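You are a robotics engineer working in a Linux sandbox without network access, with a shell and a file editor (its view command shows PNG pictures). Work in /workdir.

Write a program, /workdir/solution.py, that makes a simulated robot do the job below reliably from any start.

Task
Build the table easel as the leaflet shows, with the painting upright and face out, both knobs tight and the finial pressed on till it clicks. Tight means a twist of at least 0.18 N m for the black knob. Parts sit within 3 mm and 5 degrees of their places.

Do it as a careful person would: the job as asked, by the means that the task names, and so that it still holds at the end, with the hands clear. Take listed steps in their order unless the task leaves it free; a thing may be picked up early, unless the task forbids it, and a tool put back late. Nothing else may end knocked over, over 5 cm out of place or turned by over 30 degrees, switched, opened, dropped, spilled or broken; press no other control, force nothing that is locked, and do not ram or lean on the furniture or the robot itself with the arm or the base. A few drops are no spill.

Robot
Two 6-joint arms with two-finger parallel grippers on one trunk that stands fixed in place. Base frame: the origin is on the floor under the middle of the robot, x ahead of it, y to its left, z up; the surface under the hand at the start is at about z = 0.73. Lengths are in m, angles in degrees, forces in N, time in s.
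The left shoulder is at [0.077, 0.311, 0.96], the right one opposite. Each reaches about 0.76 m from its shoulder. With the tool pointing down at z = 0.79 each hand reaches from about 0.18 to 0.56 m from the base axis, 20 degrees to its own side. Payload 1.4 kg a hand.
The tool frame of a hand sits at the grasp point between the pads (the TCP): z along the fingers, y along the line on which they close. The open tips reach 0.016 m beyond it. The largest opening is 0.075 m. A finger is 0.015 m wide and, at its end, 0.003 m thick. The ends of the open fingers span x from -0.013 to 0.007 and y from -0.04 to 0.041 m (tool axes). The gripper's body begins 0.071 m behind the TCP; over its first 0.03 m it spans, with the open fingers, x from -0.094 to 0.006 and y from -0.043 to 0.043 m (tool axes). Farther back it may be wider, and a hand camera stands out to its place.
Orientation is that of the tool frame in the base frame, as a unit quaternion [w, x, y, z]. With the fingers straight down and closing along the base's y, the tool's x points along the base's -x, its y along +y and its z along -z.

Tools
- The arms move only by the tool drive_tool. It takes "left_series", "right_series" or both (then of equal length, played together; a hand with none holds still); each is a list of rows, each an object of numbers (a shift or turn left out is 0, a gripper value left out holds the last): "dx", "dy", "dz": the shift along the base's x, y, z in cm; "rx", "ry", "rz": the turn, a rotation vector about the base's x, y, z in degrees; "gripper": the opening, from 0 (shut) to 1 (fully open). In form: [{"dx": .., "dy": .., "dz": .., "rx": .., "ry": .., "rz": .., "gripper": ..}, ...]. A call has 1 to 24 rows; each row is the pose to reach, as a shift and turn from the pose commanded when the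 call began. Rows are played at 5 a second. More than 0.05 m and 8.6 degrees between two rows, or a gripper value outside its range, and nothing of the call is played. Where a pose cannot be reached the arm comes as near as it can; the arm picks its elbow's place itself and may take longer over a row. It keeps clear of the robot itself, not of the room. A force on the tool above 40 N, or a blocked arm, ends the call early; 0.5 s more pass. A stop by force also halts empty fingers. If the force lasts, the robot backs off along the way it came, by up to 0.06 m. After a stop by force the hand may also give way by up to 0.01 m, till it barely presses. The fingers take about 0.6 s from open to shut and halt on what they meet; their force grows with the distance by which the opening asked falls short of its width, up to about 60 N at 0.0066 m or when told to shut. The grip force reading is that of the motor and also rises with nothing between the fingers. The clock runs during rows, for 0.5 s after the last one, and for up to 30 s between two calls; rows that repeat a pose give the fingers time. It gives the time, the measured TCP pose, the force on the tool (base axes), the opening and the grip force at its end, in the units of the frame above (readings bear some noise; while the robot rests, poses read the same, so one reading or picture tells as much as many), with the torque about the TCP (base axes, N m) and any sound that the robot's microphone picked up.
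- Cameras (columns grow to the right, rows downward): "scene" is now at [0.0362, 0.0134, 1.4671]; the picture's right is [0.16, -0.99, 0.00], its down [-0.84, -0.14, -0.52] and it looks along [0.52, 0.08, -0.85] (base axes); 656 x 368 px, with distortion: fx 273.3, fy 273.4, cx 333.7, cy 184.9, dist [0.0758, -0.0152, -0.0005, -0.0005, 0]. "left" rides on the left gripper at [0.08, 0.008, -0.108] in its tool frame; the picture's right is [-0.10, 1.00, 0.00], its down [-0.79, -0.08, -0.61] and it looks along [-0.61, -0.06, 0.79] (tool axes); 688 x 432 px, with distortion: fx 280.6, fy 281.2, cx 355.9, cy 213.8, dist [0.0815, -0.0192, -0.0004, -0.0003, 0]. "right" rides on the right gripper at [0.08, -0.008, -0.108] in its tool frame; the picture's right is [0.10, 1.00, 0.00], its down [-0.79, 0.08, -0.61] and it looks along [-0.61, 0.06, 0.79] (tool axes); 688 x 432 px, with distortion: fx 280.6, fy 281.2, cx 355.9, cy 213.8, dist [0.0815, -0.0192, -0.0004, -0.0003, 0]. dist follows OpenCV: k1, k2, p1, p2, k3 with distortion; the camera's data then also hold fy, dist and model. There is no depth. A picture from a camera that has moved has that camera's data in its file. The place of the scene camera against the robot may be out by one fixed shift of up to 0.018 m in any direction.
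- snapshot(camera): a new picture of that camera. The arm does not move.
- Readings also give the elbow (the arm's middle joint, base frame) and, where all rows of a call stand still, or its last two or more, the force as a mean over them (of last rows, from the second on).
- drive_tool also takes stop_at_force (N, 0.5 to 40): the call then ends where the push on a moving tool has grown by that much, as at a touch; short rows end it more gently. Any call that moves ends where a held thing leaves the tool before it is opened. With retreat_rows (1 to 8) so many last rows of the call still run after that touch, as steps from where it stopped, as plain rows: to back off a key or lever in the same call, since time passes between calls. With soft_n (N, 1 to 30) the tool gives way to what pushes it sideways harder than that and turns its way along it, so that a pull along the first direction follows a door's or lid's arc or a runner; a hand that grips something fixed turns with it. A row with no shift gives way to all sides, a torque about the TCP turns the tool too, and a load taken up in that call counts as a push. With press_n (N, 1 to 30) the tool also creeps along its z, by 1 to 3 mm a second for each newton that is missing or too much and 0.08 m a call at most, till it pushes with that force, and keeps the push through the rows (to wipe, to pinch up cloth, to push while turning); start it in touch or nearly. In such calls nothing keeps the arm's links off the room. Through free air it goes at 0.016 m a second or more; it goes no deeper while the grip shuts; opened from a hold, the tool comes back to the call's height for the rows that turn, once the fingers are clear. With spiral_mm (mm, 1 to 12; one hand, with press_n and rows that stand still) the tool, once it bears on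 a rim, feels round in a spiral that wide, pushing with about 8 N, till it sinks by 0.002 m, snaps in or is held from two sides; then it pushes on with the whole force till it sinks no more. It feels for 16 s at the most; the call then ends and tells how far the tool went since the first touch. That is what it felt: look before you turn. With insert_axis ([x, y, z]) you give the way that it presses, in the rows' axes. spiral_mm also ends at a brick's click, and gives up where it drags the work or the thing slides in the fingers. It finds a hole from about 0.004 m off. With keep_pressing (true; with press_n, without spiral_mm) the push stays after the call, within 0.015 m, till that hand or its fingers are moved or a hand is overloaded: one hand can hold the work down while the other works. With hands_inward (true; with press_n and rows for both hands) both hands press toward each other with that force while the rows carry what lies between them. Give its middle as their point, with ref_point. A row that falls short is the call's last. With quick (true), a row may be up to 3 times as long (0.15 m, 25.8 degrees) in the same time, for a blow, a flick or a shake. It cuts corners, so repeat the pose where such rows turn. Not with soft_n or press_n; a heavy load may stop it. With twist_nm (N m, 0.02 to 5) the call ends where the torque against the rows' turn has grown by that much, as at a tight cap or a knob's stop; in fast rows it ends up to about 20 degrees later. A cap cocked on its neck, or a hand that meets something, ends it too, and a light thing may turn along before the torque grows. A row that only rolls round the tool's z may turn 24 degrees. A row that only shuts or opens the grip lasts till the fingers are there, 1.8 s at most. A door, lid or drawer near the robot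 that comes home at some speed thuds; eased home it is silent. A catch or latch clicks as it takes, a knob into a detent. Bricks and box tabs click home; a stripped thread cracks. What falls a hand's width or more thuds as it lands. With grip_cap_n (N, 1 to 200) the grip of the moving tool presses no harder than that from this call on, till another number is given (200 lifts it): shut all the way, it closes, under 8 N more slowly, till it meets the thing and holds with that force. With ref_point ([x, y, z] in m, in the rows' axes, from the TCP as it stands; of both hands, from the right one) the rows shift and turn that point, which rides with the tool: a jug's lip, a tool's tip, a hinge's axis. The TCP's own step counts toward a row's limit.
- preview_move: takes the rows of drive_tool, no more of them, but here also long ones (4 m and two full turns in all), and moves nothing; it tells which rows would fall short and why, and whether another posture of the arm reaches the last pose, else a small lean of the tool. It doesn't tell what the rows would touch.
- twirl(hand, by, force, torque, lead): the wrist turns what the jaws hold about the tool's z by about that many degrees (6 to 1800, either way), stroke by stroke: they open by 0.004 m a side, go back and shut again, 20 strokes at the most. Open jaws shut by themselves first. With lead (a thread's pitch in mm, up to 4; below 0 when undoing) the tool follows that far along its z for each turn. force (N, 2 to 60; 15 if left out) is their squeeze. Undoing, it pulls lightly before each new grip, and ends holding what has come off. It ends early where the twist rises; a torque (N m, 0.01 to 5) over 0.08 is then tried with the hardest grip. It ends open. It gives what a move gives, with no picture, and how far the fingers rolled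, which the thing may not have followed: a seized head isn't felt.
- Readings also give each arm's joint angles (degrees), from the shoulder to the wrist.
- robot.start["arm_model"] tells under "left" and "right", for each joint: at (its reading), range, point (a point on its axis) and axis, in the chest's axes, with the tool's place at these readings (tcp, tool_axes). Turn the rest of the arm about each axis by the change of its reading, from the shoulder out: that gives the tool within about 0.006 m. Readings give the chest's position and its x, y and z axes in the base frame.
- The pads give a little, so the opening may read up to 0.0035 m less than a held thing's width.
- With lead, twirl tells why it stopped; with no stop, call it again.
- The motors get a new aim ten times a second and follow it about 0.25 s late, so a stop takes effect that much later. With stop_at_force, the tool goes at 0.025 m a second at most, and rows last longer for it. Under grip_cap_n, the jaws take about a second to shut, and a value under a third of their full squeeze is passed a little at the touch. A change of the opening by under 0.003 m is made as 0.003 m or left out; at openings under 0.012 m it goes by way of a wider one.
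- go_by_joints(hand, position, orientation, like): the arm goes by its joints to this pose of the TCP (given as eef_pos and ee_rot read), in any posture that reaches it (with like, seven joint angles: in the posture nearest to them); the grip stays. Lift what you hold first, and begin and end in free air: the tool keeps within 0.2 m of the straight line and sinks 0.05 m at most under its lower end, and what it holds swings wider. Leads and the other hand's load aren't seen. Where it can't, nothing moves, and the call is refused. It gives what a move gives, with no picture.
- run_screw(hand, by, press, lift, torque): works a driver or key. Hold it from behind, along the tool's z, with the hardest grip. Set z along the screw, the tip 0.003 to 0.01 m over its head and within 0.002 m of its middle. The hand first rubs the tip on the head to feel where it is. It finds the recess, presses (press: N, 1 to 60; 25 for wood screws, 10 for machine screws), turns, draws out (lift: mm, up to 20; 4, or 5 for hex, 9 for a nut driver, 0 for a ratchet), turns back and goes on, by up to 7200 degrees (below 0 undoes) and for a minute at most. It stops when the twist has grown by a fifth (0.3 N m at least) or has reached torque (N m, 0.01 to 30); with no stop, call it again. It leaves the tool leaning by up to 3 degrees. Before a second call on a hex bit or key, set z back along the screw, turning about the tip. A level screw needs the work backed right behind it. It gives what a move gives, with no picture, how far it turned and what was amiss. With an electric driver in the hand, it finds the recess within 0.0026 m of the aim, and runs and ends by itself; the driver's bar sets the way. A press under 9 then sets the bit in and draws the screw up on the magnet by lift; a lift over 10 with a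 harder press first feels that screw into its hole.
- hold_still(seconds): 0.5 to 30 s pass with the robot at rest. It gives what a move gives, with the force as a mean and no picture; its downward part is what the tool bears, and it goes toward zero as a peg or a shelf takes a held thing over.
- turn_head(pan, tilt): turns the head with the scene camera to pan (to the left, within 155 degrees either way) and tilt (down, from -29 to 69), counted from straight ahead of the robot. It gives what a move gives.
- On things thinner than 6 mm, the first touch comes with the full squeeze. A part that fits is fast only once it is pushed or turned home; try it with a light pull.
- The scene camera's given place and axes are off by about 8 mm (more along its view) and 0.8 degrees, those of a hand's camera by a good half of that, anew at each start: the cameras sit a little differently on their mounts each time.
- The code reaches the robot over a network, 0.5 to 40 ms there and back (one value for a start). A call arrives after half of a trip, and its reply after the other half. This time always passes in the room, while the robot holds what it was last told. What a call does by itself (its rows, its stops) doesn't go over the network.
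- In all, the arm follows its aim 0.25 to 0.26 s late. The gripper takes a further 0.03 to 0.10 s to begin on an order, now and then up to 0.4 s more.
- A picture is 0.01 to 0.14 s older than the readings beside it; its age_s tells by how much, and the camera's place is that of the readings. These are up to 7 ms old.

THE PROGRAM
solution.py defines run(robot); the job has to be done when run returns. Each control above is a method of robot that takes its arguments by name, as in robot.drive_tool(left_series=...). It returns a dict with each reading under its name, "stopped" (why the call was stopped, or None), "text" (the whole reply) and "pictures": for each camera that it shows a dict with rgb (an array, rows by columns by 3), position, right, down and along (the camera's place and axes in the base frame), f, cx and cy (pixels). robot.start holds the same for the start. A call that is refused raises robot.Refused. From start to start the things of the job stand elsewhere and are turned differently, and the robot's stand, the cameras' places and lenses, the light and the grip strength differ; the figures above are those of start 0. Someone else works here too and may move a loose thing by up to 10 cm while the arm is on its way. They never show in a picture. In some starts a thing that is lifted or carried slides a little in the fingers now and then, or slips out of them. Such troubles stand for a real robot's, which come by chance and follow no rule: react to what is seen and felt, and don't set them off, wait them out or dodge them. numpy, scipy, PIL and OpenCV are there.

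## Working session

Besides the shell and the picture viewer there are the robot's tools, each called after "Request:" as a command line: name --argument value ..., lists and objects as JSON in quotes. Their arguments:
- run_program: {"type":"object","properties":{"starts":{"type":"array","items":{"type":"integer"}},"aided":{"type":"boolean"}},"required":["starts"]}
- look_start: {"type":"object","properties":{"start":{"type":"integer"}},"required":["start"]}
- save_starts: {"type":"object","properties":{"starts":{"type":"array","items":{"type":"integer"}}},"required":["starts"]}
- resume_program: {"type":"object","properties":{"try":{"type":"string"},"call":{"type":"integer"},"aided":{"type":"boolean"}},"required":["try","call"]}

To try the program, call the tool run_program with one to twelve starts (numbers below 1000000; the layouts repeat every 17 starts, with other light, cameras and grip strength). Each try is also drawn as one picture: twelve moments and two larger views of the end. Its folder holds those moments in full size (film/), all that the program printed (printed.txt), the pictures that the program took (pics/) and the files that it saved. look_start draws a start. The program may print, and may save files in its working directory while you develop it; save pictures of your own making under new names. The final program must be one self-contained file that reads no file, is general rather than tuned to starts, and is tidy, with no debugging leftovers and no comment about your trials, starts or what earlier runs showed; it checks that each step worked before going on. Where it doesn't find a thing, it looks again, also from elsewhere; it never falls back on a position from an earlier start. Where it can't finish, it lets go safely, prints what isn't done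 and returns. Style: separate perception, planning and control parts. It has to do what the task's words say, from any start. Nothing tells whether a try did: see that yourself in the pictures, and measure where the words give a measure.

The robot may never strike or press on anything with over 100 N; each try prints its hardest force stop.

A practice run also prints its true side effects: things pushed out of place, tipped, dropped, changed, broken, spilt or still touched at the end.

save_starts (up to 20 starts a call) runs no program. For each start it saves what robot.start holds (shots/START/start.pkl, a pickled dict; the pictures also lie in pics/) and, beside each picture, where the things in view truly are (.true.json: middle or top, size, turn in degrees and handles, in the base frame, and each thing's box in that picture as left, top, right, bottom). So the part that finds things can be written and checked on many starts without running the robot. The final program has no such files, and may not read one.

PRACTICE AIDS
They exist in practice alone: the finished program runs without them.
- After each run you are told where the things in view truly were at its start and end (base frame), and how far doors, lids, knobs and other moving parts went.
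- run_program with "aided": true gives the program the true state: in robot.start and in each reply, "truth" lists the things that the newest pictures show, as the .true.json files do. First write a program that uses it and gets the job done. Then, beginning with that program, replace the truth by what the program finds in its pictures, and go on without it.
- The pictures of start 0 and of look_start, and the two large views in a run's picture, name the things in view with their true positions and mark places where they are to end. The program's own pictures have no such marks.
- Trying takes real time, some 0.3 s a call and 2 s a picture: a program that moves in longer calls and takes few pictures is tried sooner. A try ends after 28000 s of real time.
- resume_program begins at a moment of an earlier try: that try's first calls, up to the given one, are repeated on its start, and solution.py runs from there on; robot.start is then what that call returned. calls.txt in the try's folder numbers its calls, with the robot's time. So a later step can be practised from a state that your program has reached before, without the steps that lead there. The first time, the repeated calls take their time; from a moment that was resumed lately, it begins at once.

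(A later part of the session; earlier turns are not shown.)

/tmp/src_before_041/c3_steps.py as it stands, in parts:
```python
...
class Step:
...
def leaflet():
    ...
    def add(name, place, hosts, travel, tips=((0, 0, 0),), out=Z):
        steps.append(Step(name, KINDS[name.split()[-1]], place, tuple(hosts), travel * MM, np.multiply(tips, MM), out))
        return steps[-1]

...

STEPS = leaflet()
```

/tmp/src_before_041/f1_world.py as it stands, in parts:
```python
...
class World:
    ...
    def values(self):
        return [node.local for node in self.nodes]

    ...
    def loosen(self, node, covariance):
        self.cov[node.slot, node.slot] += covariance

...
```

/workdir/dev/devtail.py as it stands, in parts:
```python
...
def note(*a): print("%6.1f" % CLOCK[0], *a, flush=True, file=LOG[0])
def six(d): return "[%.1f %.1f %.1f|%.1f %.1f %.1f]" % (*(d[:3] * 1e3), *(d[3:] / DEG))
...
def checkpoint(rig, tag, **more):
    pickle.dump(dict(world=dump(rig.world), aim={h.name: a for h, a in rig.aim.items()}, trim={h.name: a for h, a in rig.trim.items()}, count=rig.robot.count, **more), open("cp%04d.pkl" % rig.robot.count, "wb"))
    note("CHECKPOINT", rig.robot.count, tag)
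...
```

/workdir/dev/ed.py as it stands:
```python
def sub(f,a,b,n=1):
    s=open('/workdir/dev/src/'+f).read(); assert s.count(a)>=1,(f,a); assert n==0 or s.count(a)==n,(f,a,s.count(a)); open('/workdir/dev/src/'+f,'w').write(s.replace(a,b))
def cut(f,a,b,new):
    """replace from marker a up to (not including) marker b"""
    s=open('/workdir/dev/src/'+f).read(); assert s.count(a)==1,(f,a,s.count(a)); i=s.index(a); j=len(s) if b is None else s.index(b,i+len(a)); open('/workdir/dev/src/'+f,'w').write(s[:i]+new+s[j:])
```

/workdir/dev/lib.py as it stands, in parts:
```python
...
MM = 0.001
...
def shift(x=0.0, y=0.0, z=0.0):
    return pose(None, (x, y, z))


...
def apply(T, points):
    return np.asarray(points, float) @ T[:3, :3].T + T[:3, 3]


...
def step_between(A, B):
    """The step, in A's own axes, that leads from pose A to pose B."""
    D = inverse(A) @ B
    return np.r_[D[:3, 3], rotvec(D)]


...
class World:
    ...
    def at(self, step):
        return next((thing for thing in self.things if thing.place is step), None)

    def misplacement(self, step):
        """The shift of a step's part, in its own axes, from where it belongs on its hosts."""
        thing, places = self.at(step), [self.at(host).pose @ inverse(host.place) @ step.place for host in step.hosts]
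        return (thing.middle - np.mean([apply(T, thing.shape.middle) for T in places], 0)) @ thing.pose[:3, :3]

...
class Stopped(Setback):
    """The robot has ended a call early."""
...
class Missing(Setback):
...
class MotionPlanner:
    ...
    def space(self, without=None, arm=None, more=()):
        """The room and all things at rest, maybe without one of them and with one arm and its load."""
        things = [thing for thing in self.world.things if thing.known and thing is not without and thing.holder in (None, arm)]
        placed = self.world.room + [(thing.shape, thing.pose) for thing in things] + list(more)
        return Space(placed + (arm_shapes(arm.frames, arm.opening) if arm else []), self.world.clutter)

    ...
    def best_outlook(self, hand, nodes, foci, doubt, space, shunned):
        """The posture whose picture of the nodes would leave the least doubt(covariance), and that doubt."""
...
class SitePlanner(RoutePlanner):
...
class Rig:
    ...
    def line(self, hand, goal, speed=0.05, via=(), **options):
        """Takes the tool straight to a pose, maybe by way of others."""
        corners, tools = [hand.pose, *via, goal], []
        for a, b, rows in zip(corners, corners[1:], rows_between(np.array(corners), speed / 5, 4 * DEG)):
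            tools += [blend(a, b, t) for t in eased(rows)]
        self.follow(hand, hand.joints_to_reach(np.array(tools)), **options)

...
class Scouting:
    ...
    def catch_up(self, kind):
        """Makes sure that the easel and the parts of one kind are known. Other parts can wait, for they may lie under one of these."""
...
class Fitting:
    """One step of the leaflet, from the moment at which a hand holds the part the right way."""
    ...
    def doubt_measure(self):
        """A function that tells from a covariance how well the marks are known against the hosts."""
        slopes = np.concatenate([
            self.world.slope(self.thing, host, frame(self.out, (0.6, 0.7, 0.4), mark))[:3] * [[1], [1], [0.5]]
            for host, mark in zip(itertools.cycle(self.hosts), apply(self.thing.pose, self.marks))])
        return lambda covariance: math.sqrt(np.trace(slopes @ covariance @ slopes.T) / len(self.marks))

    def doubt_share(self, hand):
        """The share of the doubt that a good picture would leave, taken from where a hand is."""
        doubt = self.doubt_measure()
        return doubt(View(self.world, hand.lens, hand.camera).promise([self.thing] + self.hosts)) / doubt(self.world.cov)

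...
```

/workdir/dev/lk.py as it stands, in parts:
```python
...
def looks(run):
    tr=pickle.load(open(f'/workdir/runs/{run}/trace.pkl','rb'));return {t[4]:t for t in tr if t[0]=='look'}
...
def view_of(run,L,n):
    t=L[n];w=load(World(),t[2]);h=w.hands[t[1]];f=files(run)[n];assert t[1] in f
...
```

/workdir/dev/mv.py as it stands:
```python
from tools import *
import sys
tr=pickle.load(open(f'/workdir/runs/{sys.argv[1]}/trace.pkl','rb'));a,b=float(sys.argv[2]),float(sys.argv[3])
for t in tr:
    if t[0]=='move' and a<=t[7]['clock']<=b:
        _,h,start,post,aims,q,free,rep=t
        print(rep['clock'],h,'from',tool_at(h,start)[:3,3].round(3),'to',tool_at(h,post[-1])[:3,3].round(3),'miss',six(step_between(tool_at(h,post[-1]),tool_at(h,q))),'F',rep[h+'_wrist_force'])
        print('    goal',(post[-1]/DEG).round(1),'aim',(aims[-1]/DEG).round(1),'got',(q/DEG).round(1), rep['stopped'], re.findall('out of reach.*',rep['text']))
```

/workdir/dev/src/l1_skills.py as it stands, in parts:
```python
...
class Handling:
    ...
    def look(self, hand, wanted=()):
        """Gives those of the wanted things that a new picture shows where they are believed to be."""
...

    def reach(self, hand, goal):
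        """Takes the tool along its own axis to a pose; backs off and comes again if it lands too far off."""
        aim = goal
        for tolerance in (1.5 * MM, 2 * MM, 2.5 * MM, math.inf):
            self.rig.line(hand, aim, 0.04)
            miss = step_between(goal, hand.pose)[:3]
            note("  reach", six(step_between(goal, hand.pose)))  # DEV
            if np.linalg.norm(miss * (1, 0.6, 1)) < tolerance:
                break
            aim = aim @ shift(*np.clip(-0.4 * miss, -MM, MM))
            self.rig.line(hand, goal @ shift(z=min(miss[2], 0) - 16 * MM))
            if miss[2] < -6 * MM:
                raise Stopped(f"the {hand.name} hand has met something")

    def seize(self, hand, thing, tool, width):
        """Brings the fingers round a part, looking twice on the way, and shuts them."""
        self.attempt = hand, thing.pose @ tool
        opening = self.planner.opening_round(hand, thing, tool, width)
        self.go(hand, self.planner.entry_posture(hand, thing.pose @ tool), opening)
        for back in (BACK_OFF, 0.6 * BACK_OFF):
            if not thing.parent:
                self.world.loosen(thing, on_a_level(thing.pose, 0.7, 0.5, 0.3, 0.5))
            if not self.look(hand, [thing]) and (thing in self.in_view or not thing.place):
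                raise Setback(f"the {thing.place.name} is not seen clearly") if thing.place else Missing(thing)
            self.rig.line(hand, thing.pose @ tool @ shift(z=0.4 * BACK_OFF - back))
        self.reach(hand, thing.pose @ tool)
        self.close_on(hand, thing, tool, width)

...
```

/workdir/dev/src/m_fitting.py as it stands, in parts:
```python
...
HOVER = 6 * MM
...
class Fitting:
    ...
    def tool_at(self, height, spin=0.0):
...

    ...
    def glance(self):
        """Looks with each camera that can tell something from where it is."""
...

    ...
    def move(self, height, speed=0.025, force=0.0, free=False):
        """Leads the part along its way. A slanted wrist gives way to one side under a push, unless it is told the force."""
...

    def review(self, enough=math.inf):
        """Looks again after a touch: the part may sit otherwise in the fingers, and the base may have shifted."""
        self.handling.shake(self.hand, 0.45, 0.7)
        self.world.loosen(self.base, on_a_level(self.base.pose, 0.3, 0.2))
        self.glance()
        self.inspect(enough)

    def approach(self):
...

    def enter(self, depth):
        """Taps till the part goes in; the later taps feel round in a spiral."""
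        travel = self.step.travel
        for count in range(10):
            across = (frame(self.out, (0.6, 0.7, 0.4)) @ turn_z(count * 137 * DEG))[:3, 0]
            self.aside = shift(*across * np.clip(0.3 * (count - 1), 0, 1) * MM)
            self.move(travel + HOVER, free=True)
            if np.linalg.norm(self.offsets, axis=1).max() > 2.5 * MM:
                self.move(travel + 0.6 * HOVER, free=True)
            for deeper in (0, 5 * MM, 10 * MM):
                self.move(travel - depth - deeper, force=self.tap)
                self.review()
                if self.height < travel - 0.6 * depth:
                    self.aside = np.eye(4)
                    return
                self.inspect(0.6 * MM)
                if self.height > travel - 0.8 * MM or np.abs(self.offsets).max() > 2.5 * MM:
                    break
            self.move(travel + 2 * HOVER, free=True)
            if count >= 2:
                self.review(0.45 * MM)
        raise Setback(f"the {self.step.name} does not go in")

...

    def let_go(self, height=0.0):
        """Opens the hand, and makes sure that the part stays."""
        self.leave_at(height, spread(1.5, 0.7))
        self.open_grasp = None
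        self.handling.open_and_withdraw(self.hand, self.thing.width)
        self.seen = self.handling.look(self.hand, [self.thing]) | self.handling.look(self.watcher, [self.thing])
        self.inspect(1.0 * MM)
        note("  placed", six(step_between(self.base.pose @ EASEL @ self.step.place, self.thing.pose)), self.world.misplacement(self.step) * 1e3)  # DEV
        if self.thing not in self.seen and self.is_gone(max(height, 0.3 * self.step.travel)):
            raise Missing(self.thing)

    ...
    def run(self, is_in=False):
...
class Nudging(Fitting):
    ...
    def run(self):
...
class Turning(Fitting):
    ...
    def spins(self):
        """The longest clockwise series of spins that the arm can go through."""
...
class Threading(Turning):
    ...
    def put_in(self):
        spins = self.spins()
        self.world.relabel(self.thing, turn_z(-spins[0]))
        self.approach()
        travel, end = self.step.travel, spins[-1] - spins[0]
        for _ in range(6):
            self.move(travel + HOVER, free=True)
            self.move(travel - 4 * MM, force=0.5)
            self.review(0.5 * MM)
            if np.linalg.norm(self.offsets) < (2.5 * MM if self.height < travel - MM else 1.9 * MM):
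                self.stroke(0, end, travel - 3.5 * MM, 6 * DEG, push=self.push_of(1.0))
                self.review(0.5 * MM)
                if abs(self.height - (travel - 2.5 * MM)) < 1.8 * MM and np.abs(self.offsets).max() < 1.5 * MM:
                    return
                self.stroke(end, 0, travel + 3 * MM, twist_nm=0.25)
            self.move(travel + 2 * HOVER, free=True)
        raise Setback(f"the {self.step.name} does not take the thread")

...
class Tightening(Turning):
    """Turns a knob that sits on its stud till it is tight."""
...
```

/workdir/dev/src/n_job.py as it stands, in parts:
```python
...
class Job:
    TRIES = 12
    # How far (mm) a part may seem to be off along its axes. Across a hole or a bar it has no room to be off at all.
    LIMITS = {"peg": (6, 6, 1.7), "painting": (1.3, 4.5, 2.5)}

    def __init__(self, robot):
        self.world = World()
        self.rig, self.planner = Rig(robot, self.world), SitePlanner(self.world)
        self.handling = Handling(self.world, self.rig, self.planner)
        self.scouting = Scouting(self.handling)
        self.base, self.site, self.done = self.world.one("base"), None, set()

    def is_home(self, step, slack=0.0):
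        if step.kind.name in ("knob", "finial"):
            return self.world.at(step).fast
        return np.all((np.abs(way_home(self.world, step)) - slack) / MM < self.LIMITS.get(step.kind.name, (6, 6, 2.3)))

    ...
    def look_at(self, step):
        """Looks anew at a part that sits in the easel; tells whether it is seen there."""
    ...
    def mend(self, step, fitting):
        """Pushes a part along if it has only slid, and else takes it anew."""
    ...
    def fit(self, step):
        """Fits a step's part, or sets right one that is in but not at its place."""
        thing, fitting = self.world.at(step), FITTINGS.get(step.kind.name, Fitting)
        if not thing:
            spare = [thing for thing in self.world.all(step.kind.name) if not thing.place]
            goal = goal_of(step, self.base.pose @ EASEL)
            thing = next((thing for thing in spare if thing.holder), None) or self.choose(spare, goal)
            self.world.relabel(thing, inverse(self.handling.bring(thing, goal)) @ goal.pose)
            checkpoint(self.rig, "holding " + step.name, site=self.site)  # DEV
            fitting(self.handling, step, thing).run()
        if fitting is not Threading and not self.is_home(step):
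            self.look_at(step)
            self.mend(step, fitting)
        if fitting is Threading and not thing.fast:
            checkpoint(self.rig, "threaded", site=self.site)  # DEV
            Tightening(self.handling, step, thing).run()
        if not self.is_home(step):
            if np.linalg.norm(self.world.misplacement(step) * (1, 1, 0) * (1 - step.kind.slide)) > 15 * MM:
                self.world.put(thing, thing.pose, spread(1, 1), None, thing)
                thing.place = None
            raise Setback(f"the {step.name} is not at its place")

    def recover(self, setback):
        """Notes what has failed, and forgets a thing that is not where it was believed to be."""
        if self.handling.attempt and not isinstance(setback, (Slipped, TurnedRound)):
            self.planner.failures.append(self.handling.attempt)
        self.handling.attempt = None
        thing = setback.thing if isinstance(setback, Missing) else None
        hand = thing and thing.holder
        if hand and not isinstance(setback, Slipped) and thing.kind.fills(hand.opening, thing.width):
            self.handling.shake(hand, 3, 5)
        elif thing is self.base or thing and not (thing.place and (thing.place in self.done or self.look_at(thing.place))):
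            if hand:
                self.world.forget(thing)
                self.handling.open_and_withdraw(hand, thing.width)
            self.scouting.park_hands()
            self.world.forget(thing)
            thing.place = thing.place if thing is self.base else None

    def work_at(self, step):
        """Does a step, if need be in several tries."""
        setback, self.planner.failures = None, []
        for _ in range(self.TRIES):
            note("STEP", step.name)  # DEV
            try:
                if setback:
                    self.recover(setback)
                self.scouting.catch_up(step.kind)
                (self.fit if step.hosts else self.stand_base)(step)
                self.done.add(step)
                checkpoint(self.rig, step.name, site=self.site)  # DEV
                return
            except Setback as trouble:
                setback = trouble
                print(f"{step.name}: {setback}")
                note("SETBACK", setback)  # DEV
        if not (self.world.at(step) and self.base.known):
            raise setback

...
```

View /tmp/lk.png

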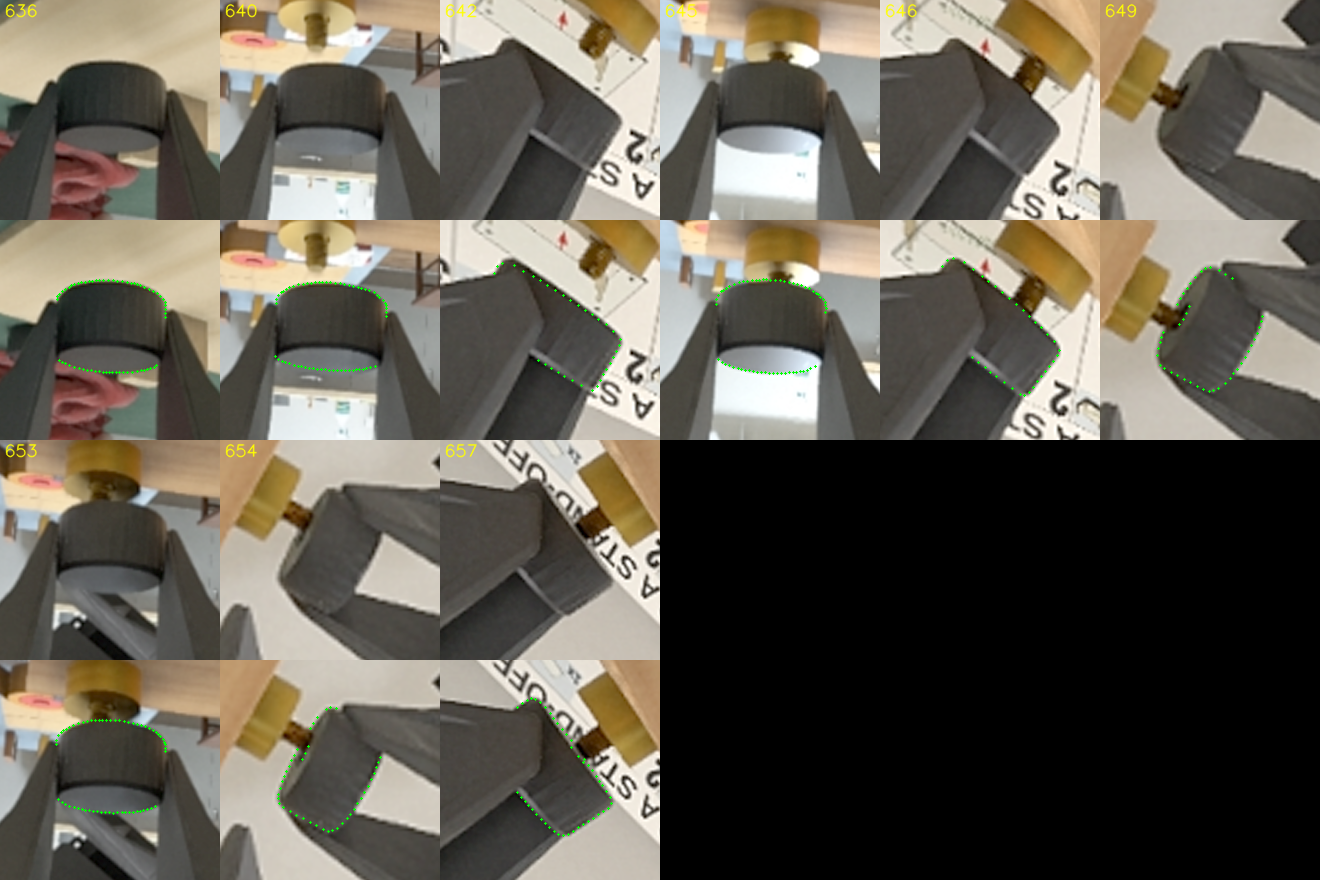

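```bash
cd /workdir/dev; sed -n 88,262p src/f1_world.py; awk '$1>=1306 && $1<1313' ../runs/041_start99/log.txt | cut -c1-170;  python mv.py 041_start99 1306 1313 | cut -c1-170; python mv.py 041_start99 1229 1242 | cut -c1-170
```

```text
            return on_a_level(self.pose, 4, 1.5)
        return on_a_level(self.pose, 4, min(25, 0.25 / self.shape.radius), 1, 2)


class Hand:
    """Where a hand truly is: its shoulder sits a little askew, and each joint is off its reading by a sum of five terms."""

    # Rows: fixed offset, bend per N m, play on gravity's side, play on the side it came from, the rest.
    USUAL = DEG * np.array([[0, 0, 0, 0, 0, 0], [0, 0.04, 0.04, 0.35, 0.45, 0], [0, 0, 0, 0.13, 0.12, 0.04],
                            [-0.17, -0.09, -0.02, -0.04, -0.05, -0.06], [0, 0, 0, 0, 0, 0]])
    DOUBT = DEG * np.array([[0.5, 0.6, 0.6, 2.2, 2.0, 2.2], [0, 0.03, 0.05, 0.15, 0.3, 0.2], [0, 0, 0, 0.07, 0.1, 0.07],
                            [0.03, 0.04, 0.04, 0.04, 0.04, 0.04], [0.06, 0.06, 0.07, 0.08, 0.09, 0.09]])

    surprises = np.diag((DOUBT * np.array([[0.3], [0.3], [0.3], [0.0], [3.0]])).ravel() ** 2)

    def __init__(self, slot, name):
        self.slot, self.name = slot, name
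        self.local = self.USUAL.copy()
        self.q, self.came_from, self.opening, self.load = None, np.zeros(6), FULL_OPENING, 0.0
        self.shoulder, self.camera, self.lens, self._cache = None, None, None, (None,)

    @property
    def askew(self):
        return self.shoulder.local @ inverse(SHOULDER[self.name])

    def terms(self, q, came_from=0.0):
        torques = gravity_torques(self.name, q, self.load)
        ones = np.ones_like(torques)
        return np.stack([ones, torques, np.tanh(torques / 0.04), came_from * ones, ones], -2)

    def errors(self, q):
        return np.sum(self.terms(q) * self.local, -2)

    def frames_at(self, q):
        """The true poses of the links at these joint readings."""
        return self.askew @ link_frames(self.name, q + self.errors(q))

    def frames_for(self, T):
        """The poses of the links when the tool is at T."""
        return self.askew @ link_frames(self.name, joints_for(self.name, inverse(self.askew) @ T))

    def rough_joints(self, T):
        return joints_for(self.name, inverse(self.askew) @ T) - self.local[0]

    def joints_to_reach(self, T):
        """The joint readings at which the tool truly is at T."""
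        near = self.rough_joints(T)
        return near + self.local[0] - self.errors(near)

    def _now(self):
        key = (self.q.tobytes(), self.came_from.tobytes(), self.local.tobytes(), self.shoulder.local.tobytes(), self.load)
        if key != self._cache[0]:
            terms = self.terms(self.q, self.came_from)
            true = self.q + np.sum(terms * self.local, 0)
            self._cache = key, self.askew @ link_frames(self.name, true), (jacobian(self.name, true)[:, None] * terms).reshape(6, -1)
        return self._cache

    @property
    def frames(self):
        return self._now()[1]

    @property
    def pose(self):
        return self.frames[6]

    def slope(self, size):
        G = np.zeros((6, size))
        G[:, self.slot], G[:, self.shoulder.slot] = self._now()[2], adjoint(inverse(self.pose) @ self.shoulder.local)
        return G

    def correct(self, change):
        self.local = self.local + change[self.slot].reshape(5, 6)


class World:
    """All nodes, with one covariance over their errors."""

    def __init__(self):
        self.cov, self.nodes = np.zeros((0, 0)), []
        self.room, self.clutter = [(MOUNT, np.eye(4)), (TRUNK, np.eye(4))], None
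        self.hands = {name: self._add(Hand, np.diag(Hand.DOUBT.ravel() ** 2), name) for name in HANDS}
        for name, hand in self.hands.items():
            hand.shoulder = self._add(Node, spread((8, 3, 3), (0.3, 0.6, 0.3)), None, SHOULDER[name] @ turn_y(-0.8 * DEG))
            hand.camera = self._add(Node, spread((3, 3, 5.5), 0.35), hand, CAMERA_MOUNT[name])
        self.head, self.lens = (self._add(Node, np.zeros((6, 6)), None, np.eye(4)) for _ in range(2))
        self.things = [self._add(Thing, np.zeros((6, 6)), kind)
                       for name, kind in KINDS.items() for _ in range(HOW_MANY[name])]
        self.origin = self._add(Node, np.zeros((6, 6)), None, np.eye(4))

    def _add(self, node_type, covariance, *arguments):
        size = len(self.cov)
        self.cov = block_diag(self.cov, covariance)
        self.nodes.append(node_type(slice(size, len(self.cov)), *arguments))
        return self.nodes[-1]

    def all(self, name):
        return [thing for thing in self.things if thing.kind.name == name]

    def one(self, name):
        return self.all(name)[0]

    def other(self, hand):
        return self.hands[OTHER[hand.name]]

    def at(self, step):
        return next((thing for thing in self.things if thing.place is step), None)

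    def misplacement(self, step):
        """The shift of a step's part, in its own axes, from where it belongs on its hosts."""
        thing, places = self.at(step), [self.at(host).pose @ inverse(host.place) @ step.place for host in step.hosts]
        return (thing.middle - np.mean([apply(T, thing.shape.middle) for T in places], 0)) @ thing.pose[:3, :3]

    def held_by(self, hand):
        return next((thing for thing in self.things if thing.parent is hand), None)

    def values(self):
        return [node.local for node in self.nodes]

    def restore(self, values):
        for node, local in zip(self.nodes, values):
            node.local = local

    def correct(self, change):
        for node in self.nodes:
            if node.local is not None:
                node.correct(change)

    def put(self, node, T, covariance, parent=None, tied_to=None):
        """Sets a node's pose anew. With `tied_to`, it also shares that node's present error."""
        node.parent, node.local = parent, T if parent is None else inverse(parent.pose) @ T
        G = np.zeros((6, len(self.cov)))
        if tied_to is not None:
            G = self.slope(tied_to, None, T) - (0 if parent is None else self.slope(parent, None, T))
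        shared = G @ self.cov
        self.cov[node.slot, :], self.cov[:, node.slot] = shared, shared.T
        self.cov[node.slot, node.slot] = shared @ G.T + covariance

    def relabel(self, thing, motion):
        """Describes a thing by one of its look-alike poses."""
        thing.local, A = thing.local @ motion, adjoint(inverse(motion))
        self.cov[thing.slot, :] = A @ self.cov[thing.slot, :]
        self.cov[:, thing.slot] = self.cov[:, thing.slot] @ A.T

    def forget(self, thing):
        if thing.known:
            thing.last_middle = thing.middle
        self.put(thing, None, np.zeros((6, 6)))
        thing.leads[:] = 0

    def loosen(self, node, covariance):
        self.cov[node.slot, node.slot] += covariance

    def slope(self, node, seen_from, T=None):
        """The step of a node against another (or the room), in the axes of T, per change of the state."""
        back = inverse(node.pose if T is None else T)
        G = adjoint(back @ node.pose) @ node.slope(len(self.cov))
        return G if seen_from is None else G - adjoint(back @ seen_from.pose) @ seen_from.slope(len(self.cov))

    def doubt(self, node, seen_from, T=None):
        G = self.slope(node, seen_from, T)
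        return G @ self.cov @ G.T

    def arm_moved(self, hand, q, came_from):
        """Takes in new joint readings; what was known of the last term fades with the way gone."""
        if hand.q is not None:
            way = np.abs(q - hand.q)
            kept = np.exp(-0.15 * np.minimum(way / DEG, 1) - np.linalg.norm(way) / (40 * DEG))
            rest = np.arange(hand.slot.stop - 6, hand.slot.stop)
            hand.local = np.r_[hand.local[:4], hand.local[4:] * kept]
            self.cov[rest, :] *= kept[:, None]
            self.cov[:, rest] *= kept
            self.cov[rest, rest] += (1 - kept ** 2) * Hand.DOUBT[4] ** 2
        hand.q, hand.came_from = q, came_from


1306.0   look left #747 8 bad: [] [('knob', 0.81, '[-0.2 0.0 0.3|-0.0 -0.1 0.7]'), ('upright', 0.83, '[0.1 0.2 0.3|0.1 -0.0 -0.0]')]
1306.0   seen height 6.0 off [[0.7, -0.3, 0.0]] rot [   3.1   -3.2 -103.8] sd 0.45 F [-8.5, -9.2, -5.0] base [406.  86.] 179
1312.3 SETBACK the right arm did not get where it was sent
1312.3 STEP left knob
1312.3   head #752 26.0 [0.89]
1312.3 CHECKPOINT 752 threaded
1312.3 spins [-352.5 -457.5] left tilt 45.00000000000001 [ 6.83  1.83 10.83]
1306.0 left from [0.46 0.13 1.07] to [0.45 0.14 0.98] miss [0.1 0.5 0.0|-0.4 -0.1 0.1] F [1.2, 1.7, 3.5]
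    goal [  9.    0.6 124.2  -1.   63.7  33.9] aim [  9.8   1.4 125.2  -2.1  64.8  34.7] got [  9.1   0.5 124.2  -0.8  64.2  33.9] None []
1310.3 right from [0.46 0.05 1.02] to [0.44 0.05 1.05] miss [-9.7 0.9 -15.8|-1.5 -1.1 1.0] F [1.2, 0.7, 1.0]
    goal [ 46.5  39.5  38.5  72.8 113.1  58.7] aim [ 46.8  38.6  37.2  73.8 114.2  59.5] got [ 46.4  37.6  38.1  73.  113.3  58.8] None []
1312.3 right from [0.43 0.05 1.07] to [0.45 0.05 1.03] miss [2.0 1.0 -0.5|-0.4 0.4 0.2] F [3.5, 7.0, 5.1]
    goal [ 45.1  39.5  43.3  67.4 112.6  57.5] aim [ 44.9  39.   43.8  66.3 111.5  57. ] got [ 45.2  39.1  44.   66.9 112.1  57.7] None []
1229.2 left from [0.53 0.1  1.01] to [0.41 0.12 1.03] miss [0.9 0.1 0.0|0.1 0.5 -0.0] F [5.9, -0.5, 2.9]
    goal [ 24.  -18.1 134.2   0.1  93.   50.6] aim [ 24.7 -19.  135.2  -0.9  93.8  51.3] got [ 23.9 -18.  134.    0.4  92.4  50.6] None []
1231.3 right from [0.47 0.04 1.02] to [0.47 0.03 1.03] miss [0.0 -2.8 -1.2|0.4 0.0 0.0] F [-13.0, -4.9, -5.8]
    goal [ 29.5  44.7  37.9  69.9  47.5 -59.4] aim [ 29.2  46.5  36.1  71.1  46.3 -59.9] got [ 29.3  45.3  36.6  70.3  47.6 -59.2] None []
1233.1 right from [0.48 0.03 1.03] to [0.47 0.04 1.03] miss [0.2 -0.6 -0.2|0.2 0.0 0.1] F [11.0, 4.4, 3.6]
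    goal [ 30.   43.7  40.9  67.7  47.5 -59.3] aim [ 30.3  41.9  41.2  66.7  46.7 -59.4] got [ 30.   43.7  40.9  67.5  47.6 -59.1] None []
1235.0 right from [0.47 0.04 1.03] to [0.47 0.04 1.02] miss [-5.0 0.1 -4.0|0.4 -0.2 -0.2] F [12.7, 4.7, 6.4]
    goal [ 30.2  42.7  45.   64.4  47.6 -59. ] aim [ 30.6  41.1  45.4  63.7  47.5 -58.3] got [ 30.3  42.3  44.4  64.7  47.6 -58.7] None []
1237.4 right from [0.47 0.04 1.02] to [0.48 0.03 1.03] miss [-0.1 -0.7 -1.7|0.0 -0.1 -0.1] F [-14.0, -4.8, -6.9]
    goal [ 29.4  45.5  36.3  70.8  47.8 -59.6] aim [ 29.2  47.   34.8  71.9  48.6 -60.1] got [ 29.2  45.7  35.7  71.3  47.6 -59.8] None []
1239.1 right from [0.48 0.03 1.03] to [0.47 0.04 1.03] miss [0.6 -1.2 -0.0|-0.1 0.0 0.1] F [14.6, 5.1, 5.5]
    goal [ 30.   44.4  39.5  68.5  47.9 -59.3] aim [ 30.3  42.6  39.8  67.7  49.  -58.6] got [ 29.9  45.1  38.2  69.3  47.8 -59.5] None []
1241.1 right from [0.47 0.03 1.03] to [0.47 0.04 1.02] miss [-4.6 0.6 -4.4|0.2 -0.3 -0.3] F [12.9, 5.1, 6.7]
    goal [ 30.2  43.3  43.8  65.2  47.9 -59.1] aim [ 30.6  41.4  44.4  64.2  49.1 -58.3] got [ 30.2  42.9  43.2  65.8  47.7 -59.1] None []
```

```bash
cd /workdir/runs; awk '/STEP right knob/{f=1} /CHECKPOINT .* holding right knob/{f=0} f' 041_start96/log.txt | grep -v -E "outlook" | cut -c1-150 | head -30; echo;  awk '/STEP ledge/{f=1} /CHECKPOINT .* holding ledge/{f=0} f' 041_start97/log.txt | grep -E "route|SETBACK|STEP|found|grip" | cut -c1-170 | head -40; awk '/STEP ledge/{f=1} /CHECKPOINT .* holding ledge/{f=0} f' 041_start98/log.txt | grep -E "route|SETBACK|STEP|found|grip" | cut -c1-170; awk '$1>1871' 041_start98/log.txt | grep -E "LOOK AT|nudged|STEP|SETBACK|FINAL.*(peg|paint)" | cut -c1-150
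```

```text
1580.9 STEP right knob
1580.9   head #816 23.0 [0.82]
1580.9  route knob 3.6 right goal [-2.  9. 14.] [ 0.21 -0.77 -0.61] [ 0.97  0.26 -0.  ] [0.267, 0.001, 0.984]
1591.9   look right #820 3 bad: [] [('knob', 0.72, '[0.2 -0.2 0.2|-0.0 0.2 0.5]')]
1594.0   look right #822 2 bad: [] [('knob', None, '[-0.2 -0.5 0.1|-0.0 0.0 -0.0]')]
1594.0 SETBACK the knob is not where it was
1594.0 STEP right knob
1598.1   overview left 0.421
1606.1   look left #827 2 bad: [] []
1606.1   overview left 0.248
1614.1   look left #830 2 bad: [] []
1614.1   overview left 0.166
1616.4   look left #832 1 bad: [] []
1616.4   overview left 0.110
1622.8   look left #835 1 bad: [] []
1622.8   overview left 0.071
1629.0   look left #838 1 bad: [] []
1636.2   overview right 0.237
1640.1   look right #842 1 bad: [] []
1640.1   overview right 0.105
1644.3   look right #844 2 bad: [] []
1644.3   overview right 0.053
1653.5   look right #847 2 bad: [] []
1653.5   overview right 0.026
1658.0   find knob 552,-410 0.61/8; knob 429,603 0.51/0;
1658.0   overview left 0.008
1658.0   overview right 0.022
1658.0   find knob 552,-410 0.61/8; knob 423,603 0.55/0;
1658.0   find
1664.9   look right #850 3 bad: [] [('knob', 0.78, '[-0.3 -0.4 0.4|0.5 2.0 -1.3]')]

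 501.7 STEP ledge
 507.3  route ledge 15.9 left shove [[0.56, 0.488, 0.757], [0.524, 0.458, 0.757]]
 534.1 SETBACK the ledge had to be pushed within reach
 534.1 STEP ledge
 568.8 SETBACK the ledge seems to be out of reach
 568.8 STEP ledge
 613.5 SETBACK the ledge seems to be out of reach
 613.5 STEP ledge
 652.9  route ledge 16.0 left shove [[0.548, 0.473, 0.752], [0.535, 0.541, 0.752]]
 669.8 SETBACK the ledge had to be pushed within reach
 669.8 STEP ledge
 713.3  route ledge 9.6 left other hand [-63.  -8.  21.] [ 0.26  0.   -0.97] [-0.  1. -0.] [0.381, -0.022, 1.105]
 743.2   grip 0.0494 0.05 54.3
 745.4  route ledge 6.4 left other hand [-63.  -8.  20.] [ 0.26  0.   -0.96] [-0.01  1.   -0.  ] [0.381, -0.022, 1.104]
 769.4   grip 0.0494 0.05 53.3
 772.7  route ledge 3.7 right other hand [-4. -8.  3.] [-0.49 -0.    0.87] [-0. -1. -0.] [0.455, 0.156, 0.871]
 795.5   grip 0.0205 0.0206 54.0
 799.1  route ledge 0.3 left goal [-25. -29.  10.] [-0.14  0.99 -0.  ] [ 0.01 -0.   -1.  ] [0.423, -0.012, 0.804]
 570.0 STEP ledge
 574.8  route ledge 13.5 left shove [[0.562, 0.403, 0.767], [0.444, 0.413, 0.767]]
 604.1 SETBACK the ledge had to be pushed within reach
 604.1 STEP ledge
 641.0  route ledge 9.0 left other hand [-36.  -8.  21.] [-0.5   0.   -0.87] [-0. -1.  0.] [0.412, 0.193, 0.873]
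 661.9   grip 0.0493 0.05 55.9
 664.0  route ledge 6.1 left other hand [-35.  -8.  20.] [-0.49 -0.   -0.87] [ 0.01 -1.   -0.  ] [0.412, 0.193, 0.871]
 687.7   grip 0.0494 0.05 56.6
 691.0  route ledge 3.4 right other hand [18. -8.  4.] [-0.71  0.    0.71] [-0. -1. -0.] [0.395, 0.192, 0.879]
 712.8   grip 0.0203 0.0206 56.0
 716.4  route ledge 0.4 left goal [  5. -29.  10.] [-0.13  0.99 -0.  ] [ 0.01  0.   -1.  ] [0.402, -0.042, 0.804]
1885.5 LOOK AT left peg True False [-0.44 -0.13  1.61]
1915.8 LOOK AT right peg True True [0.56 0.38 2.19]
1915.8 STEP right peg
1927.2 LOOK AT right peg True False [0.23 0.33 1.58]
1940.6   nudged: rest 2.2 -> 2.2, advance -5.3 -> 0.2, pushed 0.1
1942.7   nudged: rest 2.2 -> 1.7, advance 0.2 -> 0.2, pushed 1.2
1945.1   nudged: rest 1.7 -> 1.6, advance 0.2 -> 0.3, pushed 0.2
1947.6   nudged: rest 1.6 -> 0.0, advance 0.3 -> 0.4, pushed 2.0
1951.4 STEP finial
2039.9 LOOK AT left peg True False [-0.25  0.13  1.95]
2039.9 STEP left peg
2048.2 LOOK AT left peg True False [-0.31  0.02  1.99]
2071.9   nudged: rest 2.6 -> 2.5, advance -5.5 -> -0.0, pushed 0.0
2074.3   nudged: rest 2.5 -> 1.9, advance -0.0 -> 1.0, pushed 2.0
2076.7   nudged: rest 1.9 -> 1.8, advance 1.0 -> 0.8, pushed 0.0
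2079.1   nudged: rest 1.8 -> 0.8, advance 0.8 -> 0.4, pushed 0.7
2081.6   nudged: rest 0.8 -> -0.4, advance 0.4 -> 0.6, pushed 1.3
2094.1 LOOK AT right peg True False [0.25 0.19 0.07]
2107.9 LOOK AT painting True False [ 0.14  0.19 -0.6 ]
2116.4 FINAL left peg [-0.5 -0.1 -0.5|0.3 0.9 0.2] [-0.51  0.   -0.91]
2116.4 FINAL right peg [0.2 0.2 0.4|0.9 -0.4 -0.1] [0.22 0.19 0.07]
2116.4 FINAL painting [-0.2 0.9 -1.1|0.4 0.2 0.2] [ 0.14  0.19 -0.6 ]
```

```bash
cd /workdir/dev; grep -n "UPTO\|self.done\|job\." devtail.py r5.py | head; cat > e1.py <<'E'
from ed import *
sub('m_fitting.py','''    def enter(self, depth):''','''    def hover(self, with_care):
        """Brings the part just over its entry; with care, it is also looked at there."""
        self.move(self.step.travel + HOVER, free=True)
        if with_care:
            self.review(0.6 * MM)
        if np.linalg.norm(self.offsets - self.aside[:3, 3], axis=1).max() > (1.5 if with_care else 2.5) * MM:
            self.move(self.step.travel + 0.6 * HOVER, free=True)

    def enter(self, depth):''')
sub('m_fitting.py','''            self.move(travel + HOVER, free=True)
            if np.linalg.norm(self.offsets, axis=1).max() > 2.5 * MM:
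                self.move(travel + 0.6 * HOVER, free=True)
''','''            self.hover(count >= 2)
''')
sub('m_fitting.py','''            if count >= 2:
                self.review(0.45 * MM)
''','''            if count >= 3:
                self.review(0.45 * MM)
''')
sub('m_fitting.py','''        for _ in range(6):
            self.move(travel + HOVER, free=True)
''','''        for count in range(6):
            self.hover(count >= 1)
''')
sub('m_fitting.py','''        self.glance()
        try:
            self.rig.line(self.hand, self.tool_at(self.height, spins[entry]))''','''        if self.thing not in self.handling.look(self.hand, [self.thing] + self.hosts) and self.thing in self.handling.in_view:
            raise Missing(self.thing)
        try:
            self.rig.line(self.hand, self.tool_at(self.height, spins[entry]))''')
cut('l1_skills.py','    def reach(self','    def seize(self','''    def reach(self, hand, goal):
        """Takes the tool along its own axis to a pose; backs off and comes again if it lands too far off.

        Fingertips that twice land a little short have met the ground, and then go less deep.
        """
        aim, shortfalls = goal, 0
        for tolerance in (1.5 * MM, 2 * MM, 2.5 * MM, math.inf):
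            self.rig.line(hand, aim, 0.03)
            miss = step_between(goal, hand.pose)[:3]
            note("  reach", six(step_between(goal, hand.pose)))  # DEV
            if np.linalg.norm(miss * (1, 0.6, 1)) < tolerance:
                break
            aim, shortfalls = aim @ shift(*np.clip(-0.4 * miss, -MM, MM)), shortfalls + (miss[2] < -2 * MM)
            self.rig.line(hand, goal @ shift(z=min(miss[2], 0) - 16 * MM))
            if miss[2] < -6 * MM:
                raise Stopped(f"the {hand.name} hand has met something")
            if shortfalls == 2:
                aim = goal = goal @ shift(z=miss[2])

''')
sub('n_job.py','''        if step.kind.name in ("knob", "finial"):
            return self.world.at(step).fast
''','''        if step.kind.name in ("knob", "finial"):
            return step.kind.name == "knob" or self.world.at(step).fast
''')
sub('n_job.py','''        if fitting is not Threading and not self.is_home(step):
            self.look_at(step)
            self.mend(step, fitting)
        if fitting is Threading and not thing.fast:
            checkpoint(self.rig, "threaded", site=self.site)  # DEV
            Tightening(self.handling, step, thing).run()
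''','''        if not self.is_home(step):
            self.look_at(step)
            self.mend(step, fitting)
''')
sub('n_job.py','''    def recover(self''','''    def tighten(self, step):
        self.fit(step)
        Tightening(self.handling, step, self.world.at(step)).run()

    def recover(self''')
cut('n_job.py','    def work_at(self','    def let_go(self','''    def work_at(self, step, action, setback=None):
        """Does some work on a step's part, if need be in several tries. A knob is done only once it is tight."""
        self.planner.failures = []
        for _ in range(self.TRIES):
            note("STEP", step.name)  # DEV
            try:
                if setback:
                    self.recover(setback)
                self.scouting.catch_up(step.kind)
                action(step)
                if step.kind.name != "knob" or self.world.at(step).fast:
                    self.done.add(step)
                checkpoint(self.rig, step.name, site=self.site)  # DEV
                return
            except Setback as trouble:
                setback = trouble
                print(f"{step.name}: {setback}")
                note("SETBACK", setback)  # DEV
        if not (self.world.at(step) and self.base.known):
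            raise setback

    def fit_all(self, *names):
        for step in steps_of(*names):
            self.work_at(step, self.fit)

    def look_back(self, *names, slack=0.0):
        """Looks again at parts that only friction keeps at their places, and sets right those that have crept."""
        for step in steps_of(*names):
            self.look_at(step)
            if not self.is_home(step, slack):
                self.work_at(step, self.fit)
                if np.linalg.norm(self.world.misplacement(step)) > 3 * MM:
                    self.done.discard(step)

    def make_sure_of(self, step):
        """Looks again at a part that lies loose at its place, and fetches it back if it has come off."""
        if not self.look_at(step):
            self.done.discard(step)
            self.work_at(step, self.fit, Missing(self.world.at(step)))

    def build(self):
        """Both knobs go on before either is tightened, for that can shake an uncovered collar off its stud."""
        self.work_at(STEPS[0], self.stand_base)
        self.fit_all("mast", "upright", "peg")
        self.look_back("peg")
        self.fit_all("ledge", "painting", "holder", "rail", "collar")
        self.look_back("peg", slack=self.SLACK)
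        for collar, knob in zip(steps_of("collar"), steps_of("knob")):
            self.make_sure_of(collar)
            self.work_at(knob, self.fit)
        for knob in steps_of("knob"):
            self.work_at(knob, self.tighten)
            self.look_back("peg", slack=self.SLACK)
        self.fit_all("finial")
        self.look_back("peg", "painting")

''')
sub('n_job.py','''    TRIES = 12
''','''    TRIES = 12
    # By how much more a part may be off while further work is still going to shake it.
    SLACK = 0.6 * MM
''')
sub('c3_steps.py','''STEPS = leaflet()
''','''STEPS = leaflet()


def steps_of(*names):
    return [step for step in STEPS if step.kind.name in names]
''')
E
python e1.py; python build.py r5.py; cat r5.py; sed -n 1,80p devtail.py
```

```text
devtail.py:73:UPTO = 99
r5.py:3:        job=Job(Proxy(robot));job.world.logged=True
r5.py:5:            job.site=resume(job.rig).get('site');job.scouting.surveyed=True
r5.py:6:            job.done={st for st in STEPS if job.world.at(st) and (st.kind.name not in('knob','finial') or job.is_home(st))}
r5.py:7:        job.run();checkpoint(job.rig,'end')
r5.py:9:            t=job.world.at(st)
r5.py:10:            if t: note('FINAL',st.name,six(step_between(job.base.pose@EASEL@st.place,t.pose)),job.world.misplacement(st)*1e3)
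4152 lines
def run(robot):
    try:
        job=Job(Proxy(robot));job.world.logged=True
        if RESUME:
            job.site=resume(job.rig).get('site');job.scouting.surveyed=True
            job.done={st for st in STEPS if job.world.at(st) and (st.kind.name not in('knob','finial') or job.is_home(st))}
        job.run();checkpoint(job.rig,'end')
        for st in STEPS[1:]:
            t=job.world.at(st)
            if t: note('FINAL',st.name,six(step_between(job.base.pose@EASEL@st.place,t.pose)),job.world.misplacement(st)*1e3)
    except Exception: traceback.print_exc(file=__import__('sys').stdout)
    save_trace()
import pickle, base64, zlib, time, traceback
np.set_printoptions(precision=2, suppress=True, linewidth=200)
TRACE = []
CLOCK = [0.0]
LOG = [None]
def note(*a): print("%6.1f" % CLOCK[0], *a, flush=True, file=LOG[0])
def six(d): return "[%.1f %.1f %.1f|%.1f %.1f %.1f]" % (*(d[:3] * 1e3), *(d[3:] / DEG))
def dump(w):
    idx = lambda n: None if n is None else w.nodes.index(n)
    return dict(cov=w.cov.copy(), local=[None if n.local is None else n.local.copy() for n in w.nodes], parent=[idx(getattr(n, "parent", None)) for n in w.nodes],
                things=[(None if t.place is None else STEPS.index(t.place), t.width) for t in w.things],
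                hands={k: (h.q, h.came_from, h.opening, h.load, dict(h.lens.__dict__)) for k, h in w.hands.items()},
                fast=[t.fast for t in w.things], clutter=getattr(getattr(w, "clutter", None), "heights", None))
def load(w, d):
    n = len(d["cov"]); w.cov = np.zeros_like(w.cov); w.cov[:n, :n] = d["cov"]
    for n, l, p in zip(w.nodes, d["local"], d["parent"]):
        n.local = l
        if not isinstance(n, Hand): n.parent = None if p is None else w.nodes[p]
    for t, (p, wd) in zip(w.things, d["things"]): t.place, t.width = None if p is None else STEPS[p], wd
    for k, h in w.hands.items():
        h.q, h.came_from, h.opening, h.load, L = d["hands"][k]; h.lens = Lens.__new__(Lens); h.lens.__dict__.update(L)
    for t, f in zip(w.things, d.get("fast", ())): t.fast = f
    if d.get("clutter") is not None: w.clutter = Clutter(d["clutter"])
    return w
def tell_truth(count, truth):
    base = [t for t in truth if t["name"] == "easel base"]
    if base:
        B = inverse(shift(*base[0]["centre"][:2], TABLE_Z) @ turn_z(base[0]["yaw"] * DEG) @ EASEL)
        near = [(t["name"].split()[-1], (apply(B, t["centre"]) * 1e3).round().astype(int).tolist()) for t in truth if t["name"] in ("stop peg", "landscape painting")]
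        near = sorted(n for n in near if np.abs(n[1][:2]).max() < 90 and abs(n[1][1]) < 25)
        key = np.r_[np.array(base[0]["centre"][:2]) * 1e3, [v for n in near for v in n[1]]]
        if len(key) != len(TOLD[0]) or np.abs(key - TOLD[0]).max() > 1.5:
            TOLD[0] = key; note("  TRUE #%d" % count, base[0]["centre"][:2], base[0]["yaw"], *near)
TOLD = [np.zeros(0)]
class Proxy:
    def __init__(s, r):
        LOG[0] = open("log.txt", "w"); s._r = r; s.start = r.start; s.Refused = r.Refused; s.count = 0; s.truth = r.start.get("truth")
        if RESUME: s.start = dict(r.hold_still(seconds=0.5), pictures={k: r.snapshot(camera=k)["pictures"][k] for k in ("left", "right")})
    def __getattr__(s, k):
        def f(*a, **kw):
            r = getattr(s._r, k)(*a, **kw); s.count += 1; CLOCK[0] = r.get("clock", CLOCK[0])
            if r.get("truth"): s.truth = r["truth"]; TRACE.append(("truth", s.count, r["truth"])); tell_truth(s.count, r["truth"])
            snd = [l for l in r.get("text", "").split("\n") if "sound" in l.lower() or "heard" in l.lower() or "click" in l.lower() or "thud" in l.lower()]
            if snd: note("  SOUND", snd)
            return r
        return f
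def checkpoint(rig, tag, **more):
    pickle.dump(dict(world=dump(rig.world), aim={h.name: a for h, a in rig.aim.items()}, trim={h.name: a for h, a in rig.trim.items()}, count=rig.robot.count, **more), open("cp%04d.pkl" % rig.robot.count, "wb"))
    note("CHECKPOINT", rig.robot.count, tag)
def resume(rig):
    d = pickle.loads(zlib.decompress(base64.b64decode(RESUME))); load(rig.world, d["world"]); rig.robot.count = d["count"] + 3
    for k, h in rig.world.hands.items(): rig.aim[h], rig.trim[h] = d["aim"][k], d["trim"][k]
    return d
def save_trace():
    for t in TRACE:
        if t[0] == "look": t[2]["cov"] = t[2]["cov"].astype(np.float64)
        if t[0] == "move": t[7].pop("pictures", None); t[7].pop("truth", None)
    pickle.dump(TRACE, open("trace.pkl", "wb"))
DEPTH = [0]
def _logged(name, describe):
    plain = getattr(World, name)
    def f(w, *a, **k):
        if not DEPTH[0] and getattr(w, "logged", False) and a[0] is not w.lens and "match_loosely" not in [x.name for x in traceback.extract_stack(limit=3)]: TRACE.append(("op", name, w.nodes.index(a[0])) + describe(w, *a, **k))
        DEPTH[0] += 1
        try: return plain(w, *a, **k)
        finally: DEPTH[0] -= 1
    setattr(World, name, f)
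_ix = lambda w, n: None if n is None else w.nodes.index(n)
_logged("put", lambda w, n, T, c, parent=None, tied_to=None: (T if T is None or tied_to is None else inverse(tied_to.pose) @ T, c, _ix(w, parent), _ix(w, tied_to)))
_logged("loosen", lambda w, n, c: (c,))
_logged("relabel", lambda w, n, m: (m,))
_logged("arm_moved", lambda w, n, q, c: (q, c))
UPTO = 99


def angle_between(a, b):
    return math.acos(min(1.0, max(-1.0, float(unit(a) @ unit(b)))))
```

```bash
cd /workdir/dev; cat > e1.py <<'E'
from ed import *
sub('n_job.py','''        if step.kind.name in ("knob", "finial"):
            return step.kind.name == "knob" or self.world.at(step).fast
''','''        if step.kind.name == "finial":
            return self.world.at(step).fast
''')
sub('n_job.py','''"painting": (1.3, 4.5, 2.5)}''','''"painting": (1.3, 4.5, 2.5), "knob": (6, 6, 11)}''')
E
python e1.py; python build.py r5.py; sed -n 62,90p src/f1_world.py; cat > t3.py <<'E'
from lk import *
class H: pass
for run,n in (('041_start97',649),('041_start97',779),('041_start98',561)):
    L=looks(run);v,_=view_of(run,L,n);w=v.world;h=H();h.world=w;h.rig=None;h.planner=SitePlanner(w)
    for st in steps_of('collar'):
        t=w.at(st);w.loosen(t,t.surprises)
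        for hand in w.hands.values():
            f=Fitting(h,st,t,hand);d=f.doubt_measure();marks=apply(t.pose,f.marks)
            p,left=h.planner.best_outlook(f.watcher,[t]+f.hosts,[marks.mean(0),*marks],d,h.planner.space(arm=hand),[])
            print(run,st.name,f.watcher.name,'%.2f -> %.2f'%(d(w.cov)*1e3,left*1e3),p is f.watcher.q, '%.2f'%f.doubt_share(f.watcher))
E
python t3.py
```

```text
4152 lines
    @property
    def holder(self):
        return self.parent if isinstance(self.parent, Hand) else None

    @property
    def root(self):
        return self.parent.root if isinstance(self.parent, Thing) else self

    @property
    def middle(self):
        return apply(self.pose, self.shape.middle)

    def slipping(self, shift_mm, turn_deg):
        """The covariance of a slip in the fingers; round parts pivot between the pads more easily."""
        pivot = turn_deg * (2.2 if self.kind.is_round else 1)
        return spread_at(self.pose, self.holder.pose, spread(np.multiply((1, 0.2, 1), shift_mm), (turn_deg / 3, pivot, turn_deg / 3)))

    @property
    def surprises(self):
        """The covariance of a slip in the fingers, or of a nudge."""
        if self.holder:
            return self.slipping(4, 7)
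        if self.place and self.place.hosts:
            sliding = {"peg": spread((0.4, 0.4, 3.5), 0.5), "painting": spread((6, 1.5, 1), (3, 0.8, 1))}
            return sliding.get(self.kind.name, spread(1.5, 0.8))
        if self.kind.lies_flat:
            return on_a_level(self.pose, 4, 1.5)
        return on_a_level(self.pose, 4, min(25, 0.25 / self.shape.radius), 1, 2)

041_start97 left collar right 2.26 -> 0.93 False 1.00
041_start97 left collar left 2.26 -> 1.10 False 1.00
041_start97 right collar right 2.27 -> 0.95 False 1.00
041_start97 right collar left 2.27 -> 1.02 False 1.00
041_start97 left collar right 2.26 -> 1.40 False 1.00
041_start97 left collar left 2.26 -> 1.97 False 1.00
041_start97 right collar right 2.38 -> 0.87 False 0.66
041_start97 right collar left 2.38 -> 1.13 False 1.00
041_start98 left collar right 2.26 -> 0.89 False 0.63
041_start98 left collar left 2.26 -> 1.04 False 0.69
041_start98 right collar right 2.50 -> 1.01 False 0.55
041_start98 right collar left 2.50 -> 1.04 False 0.52
```

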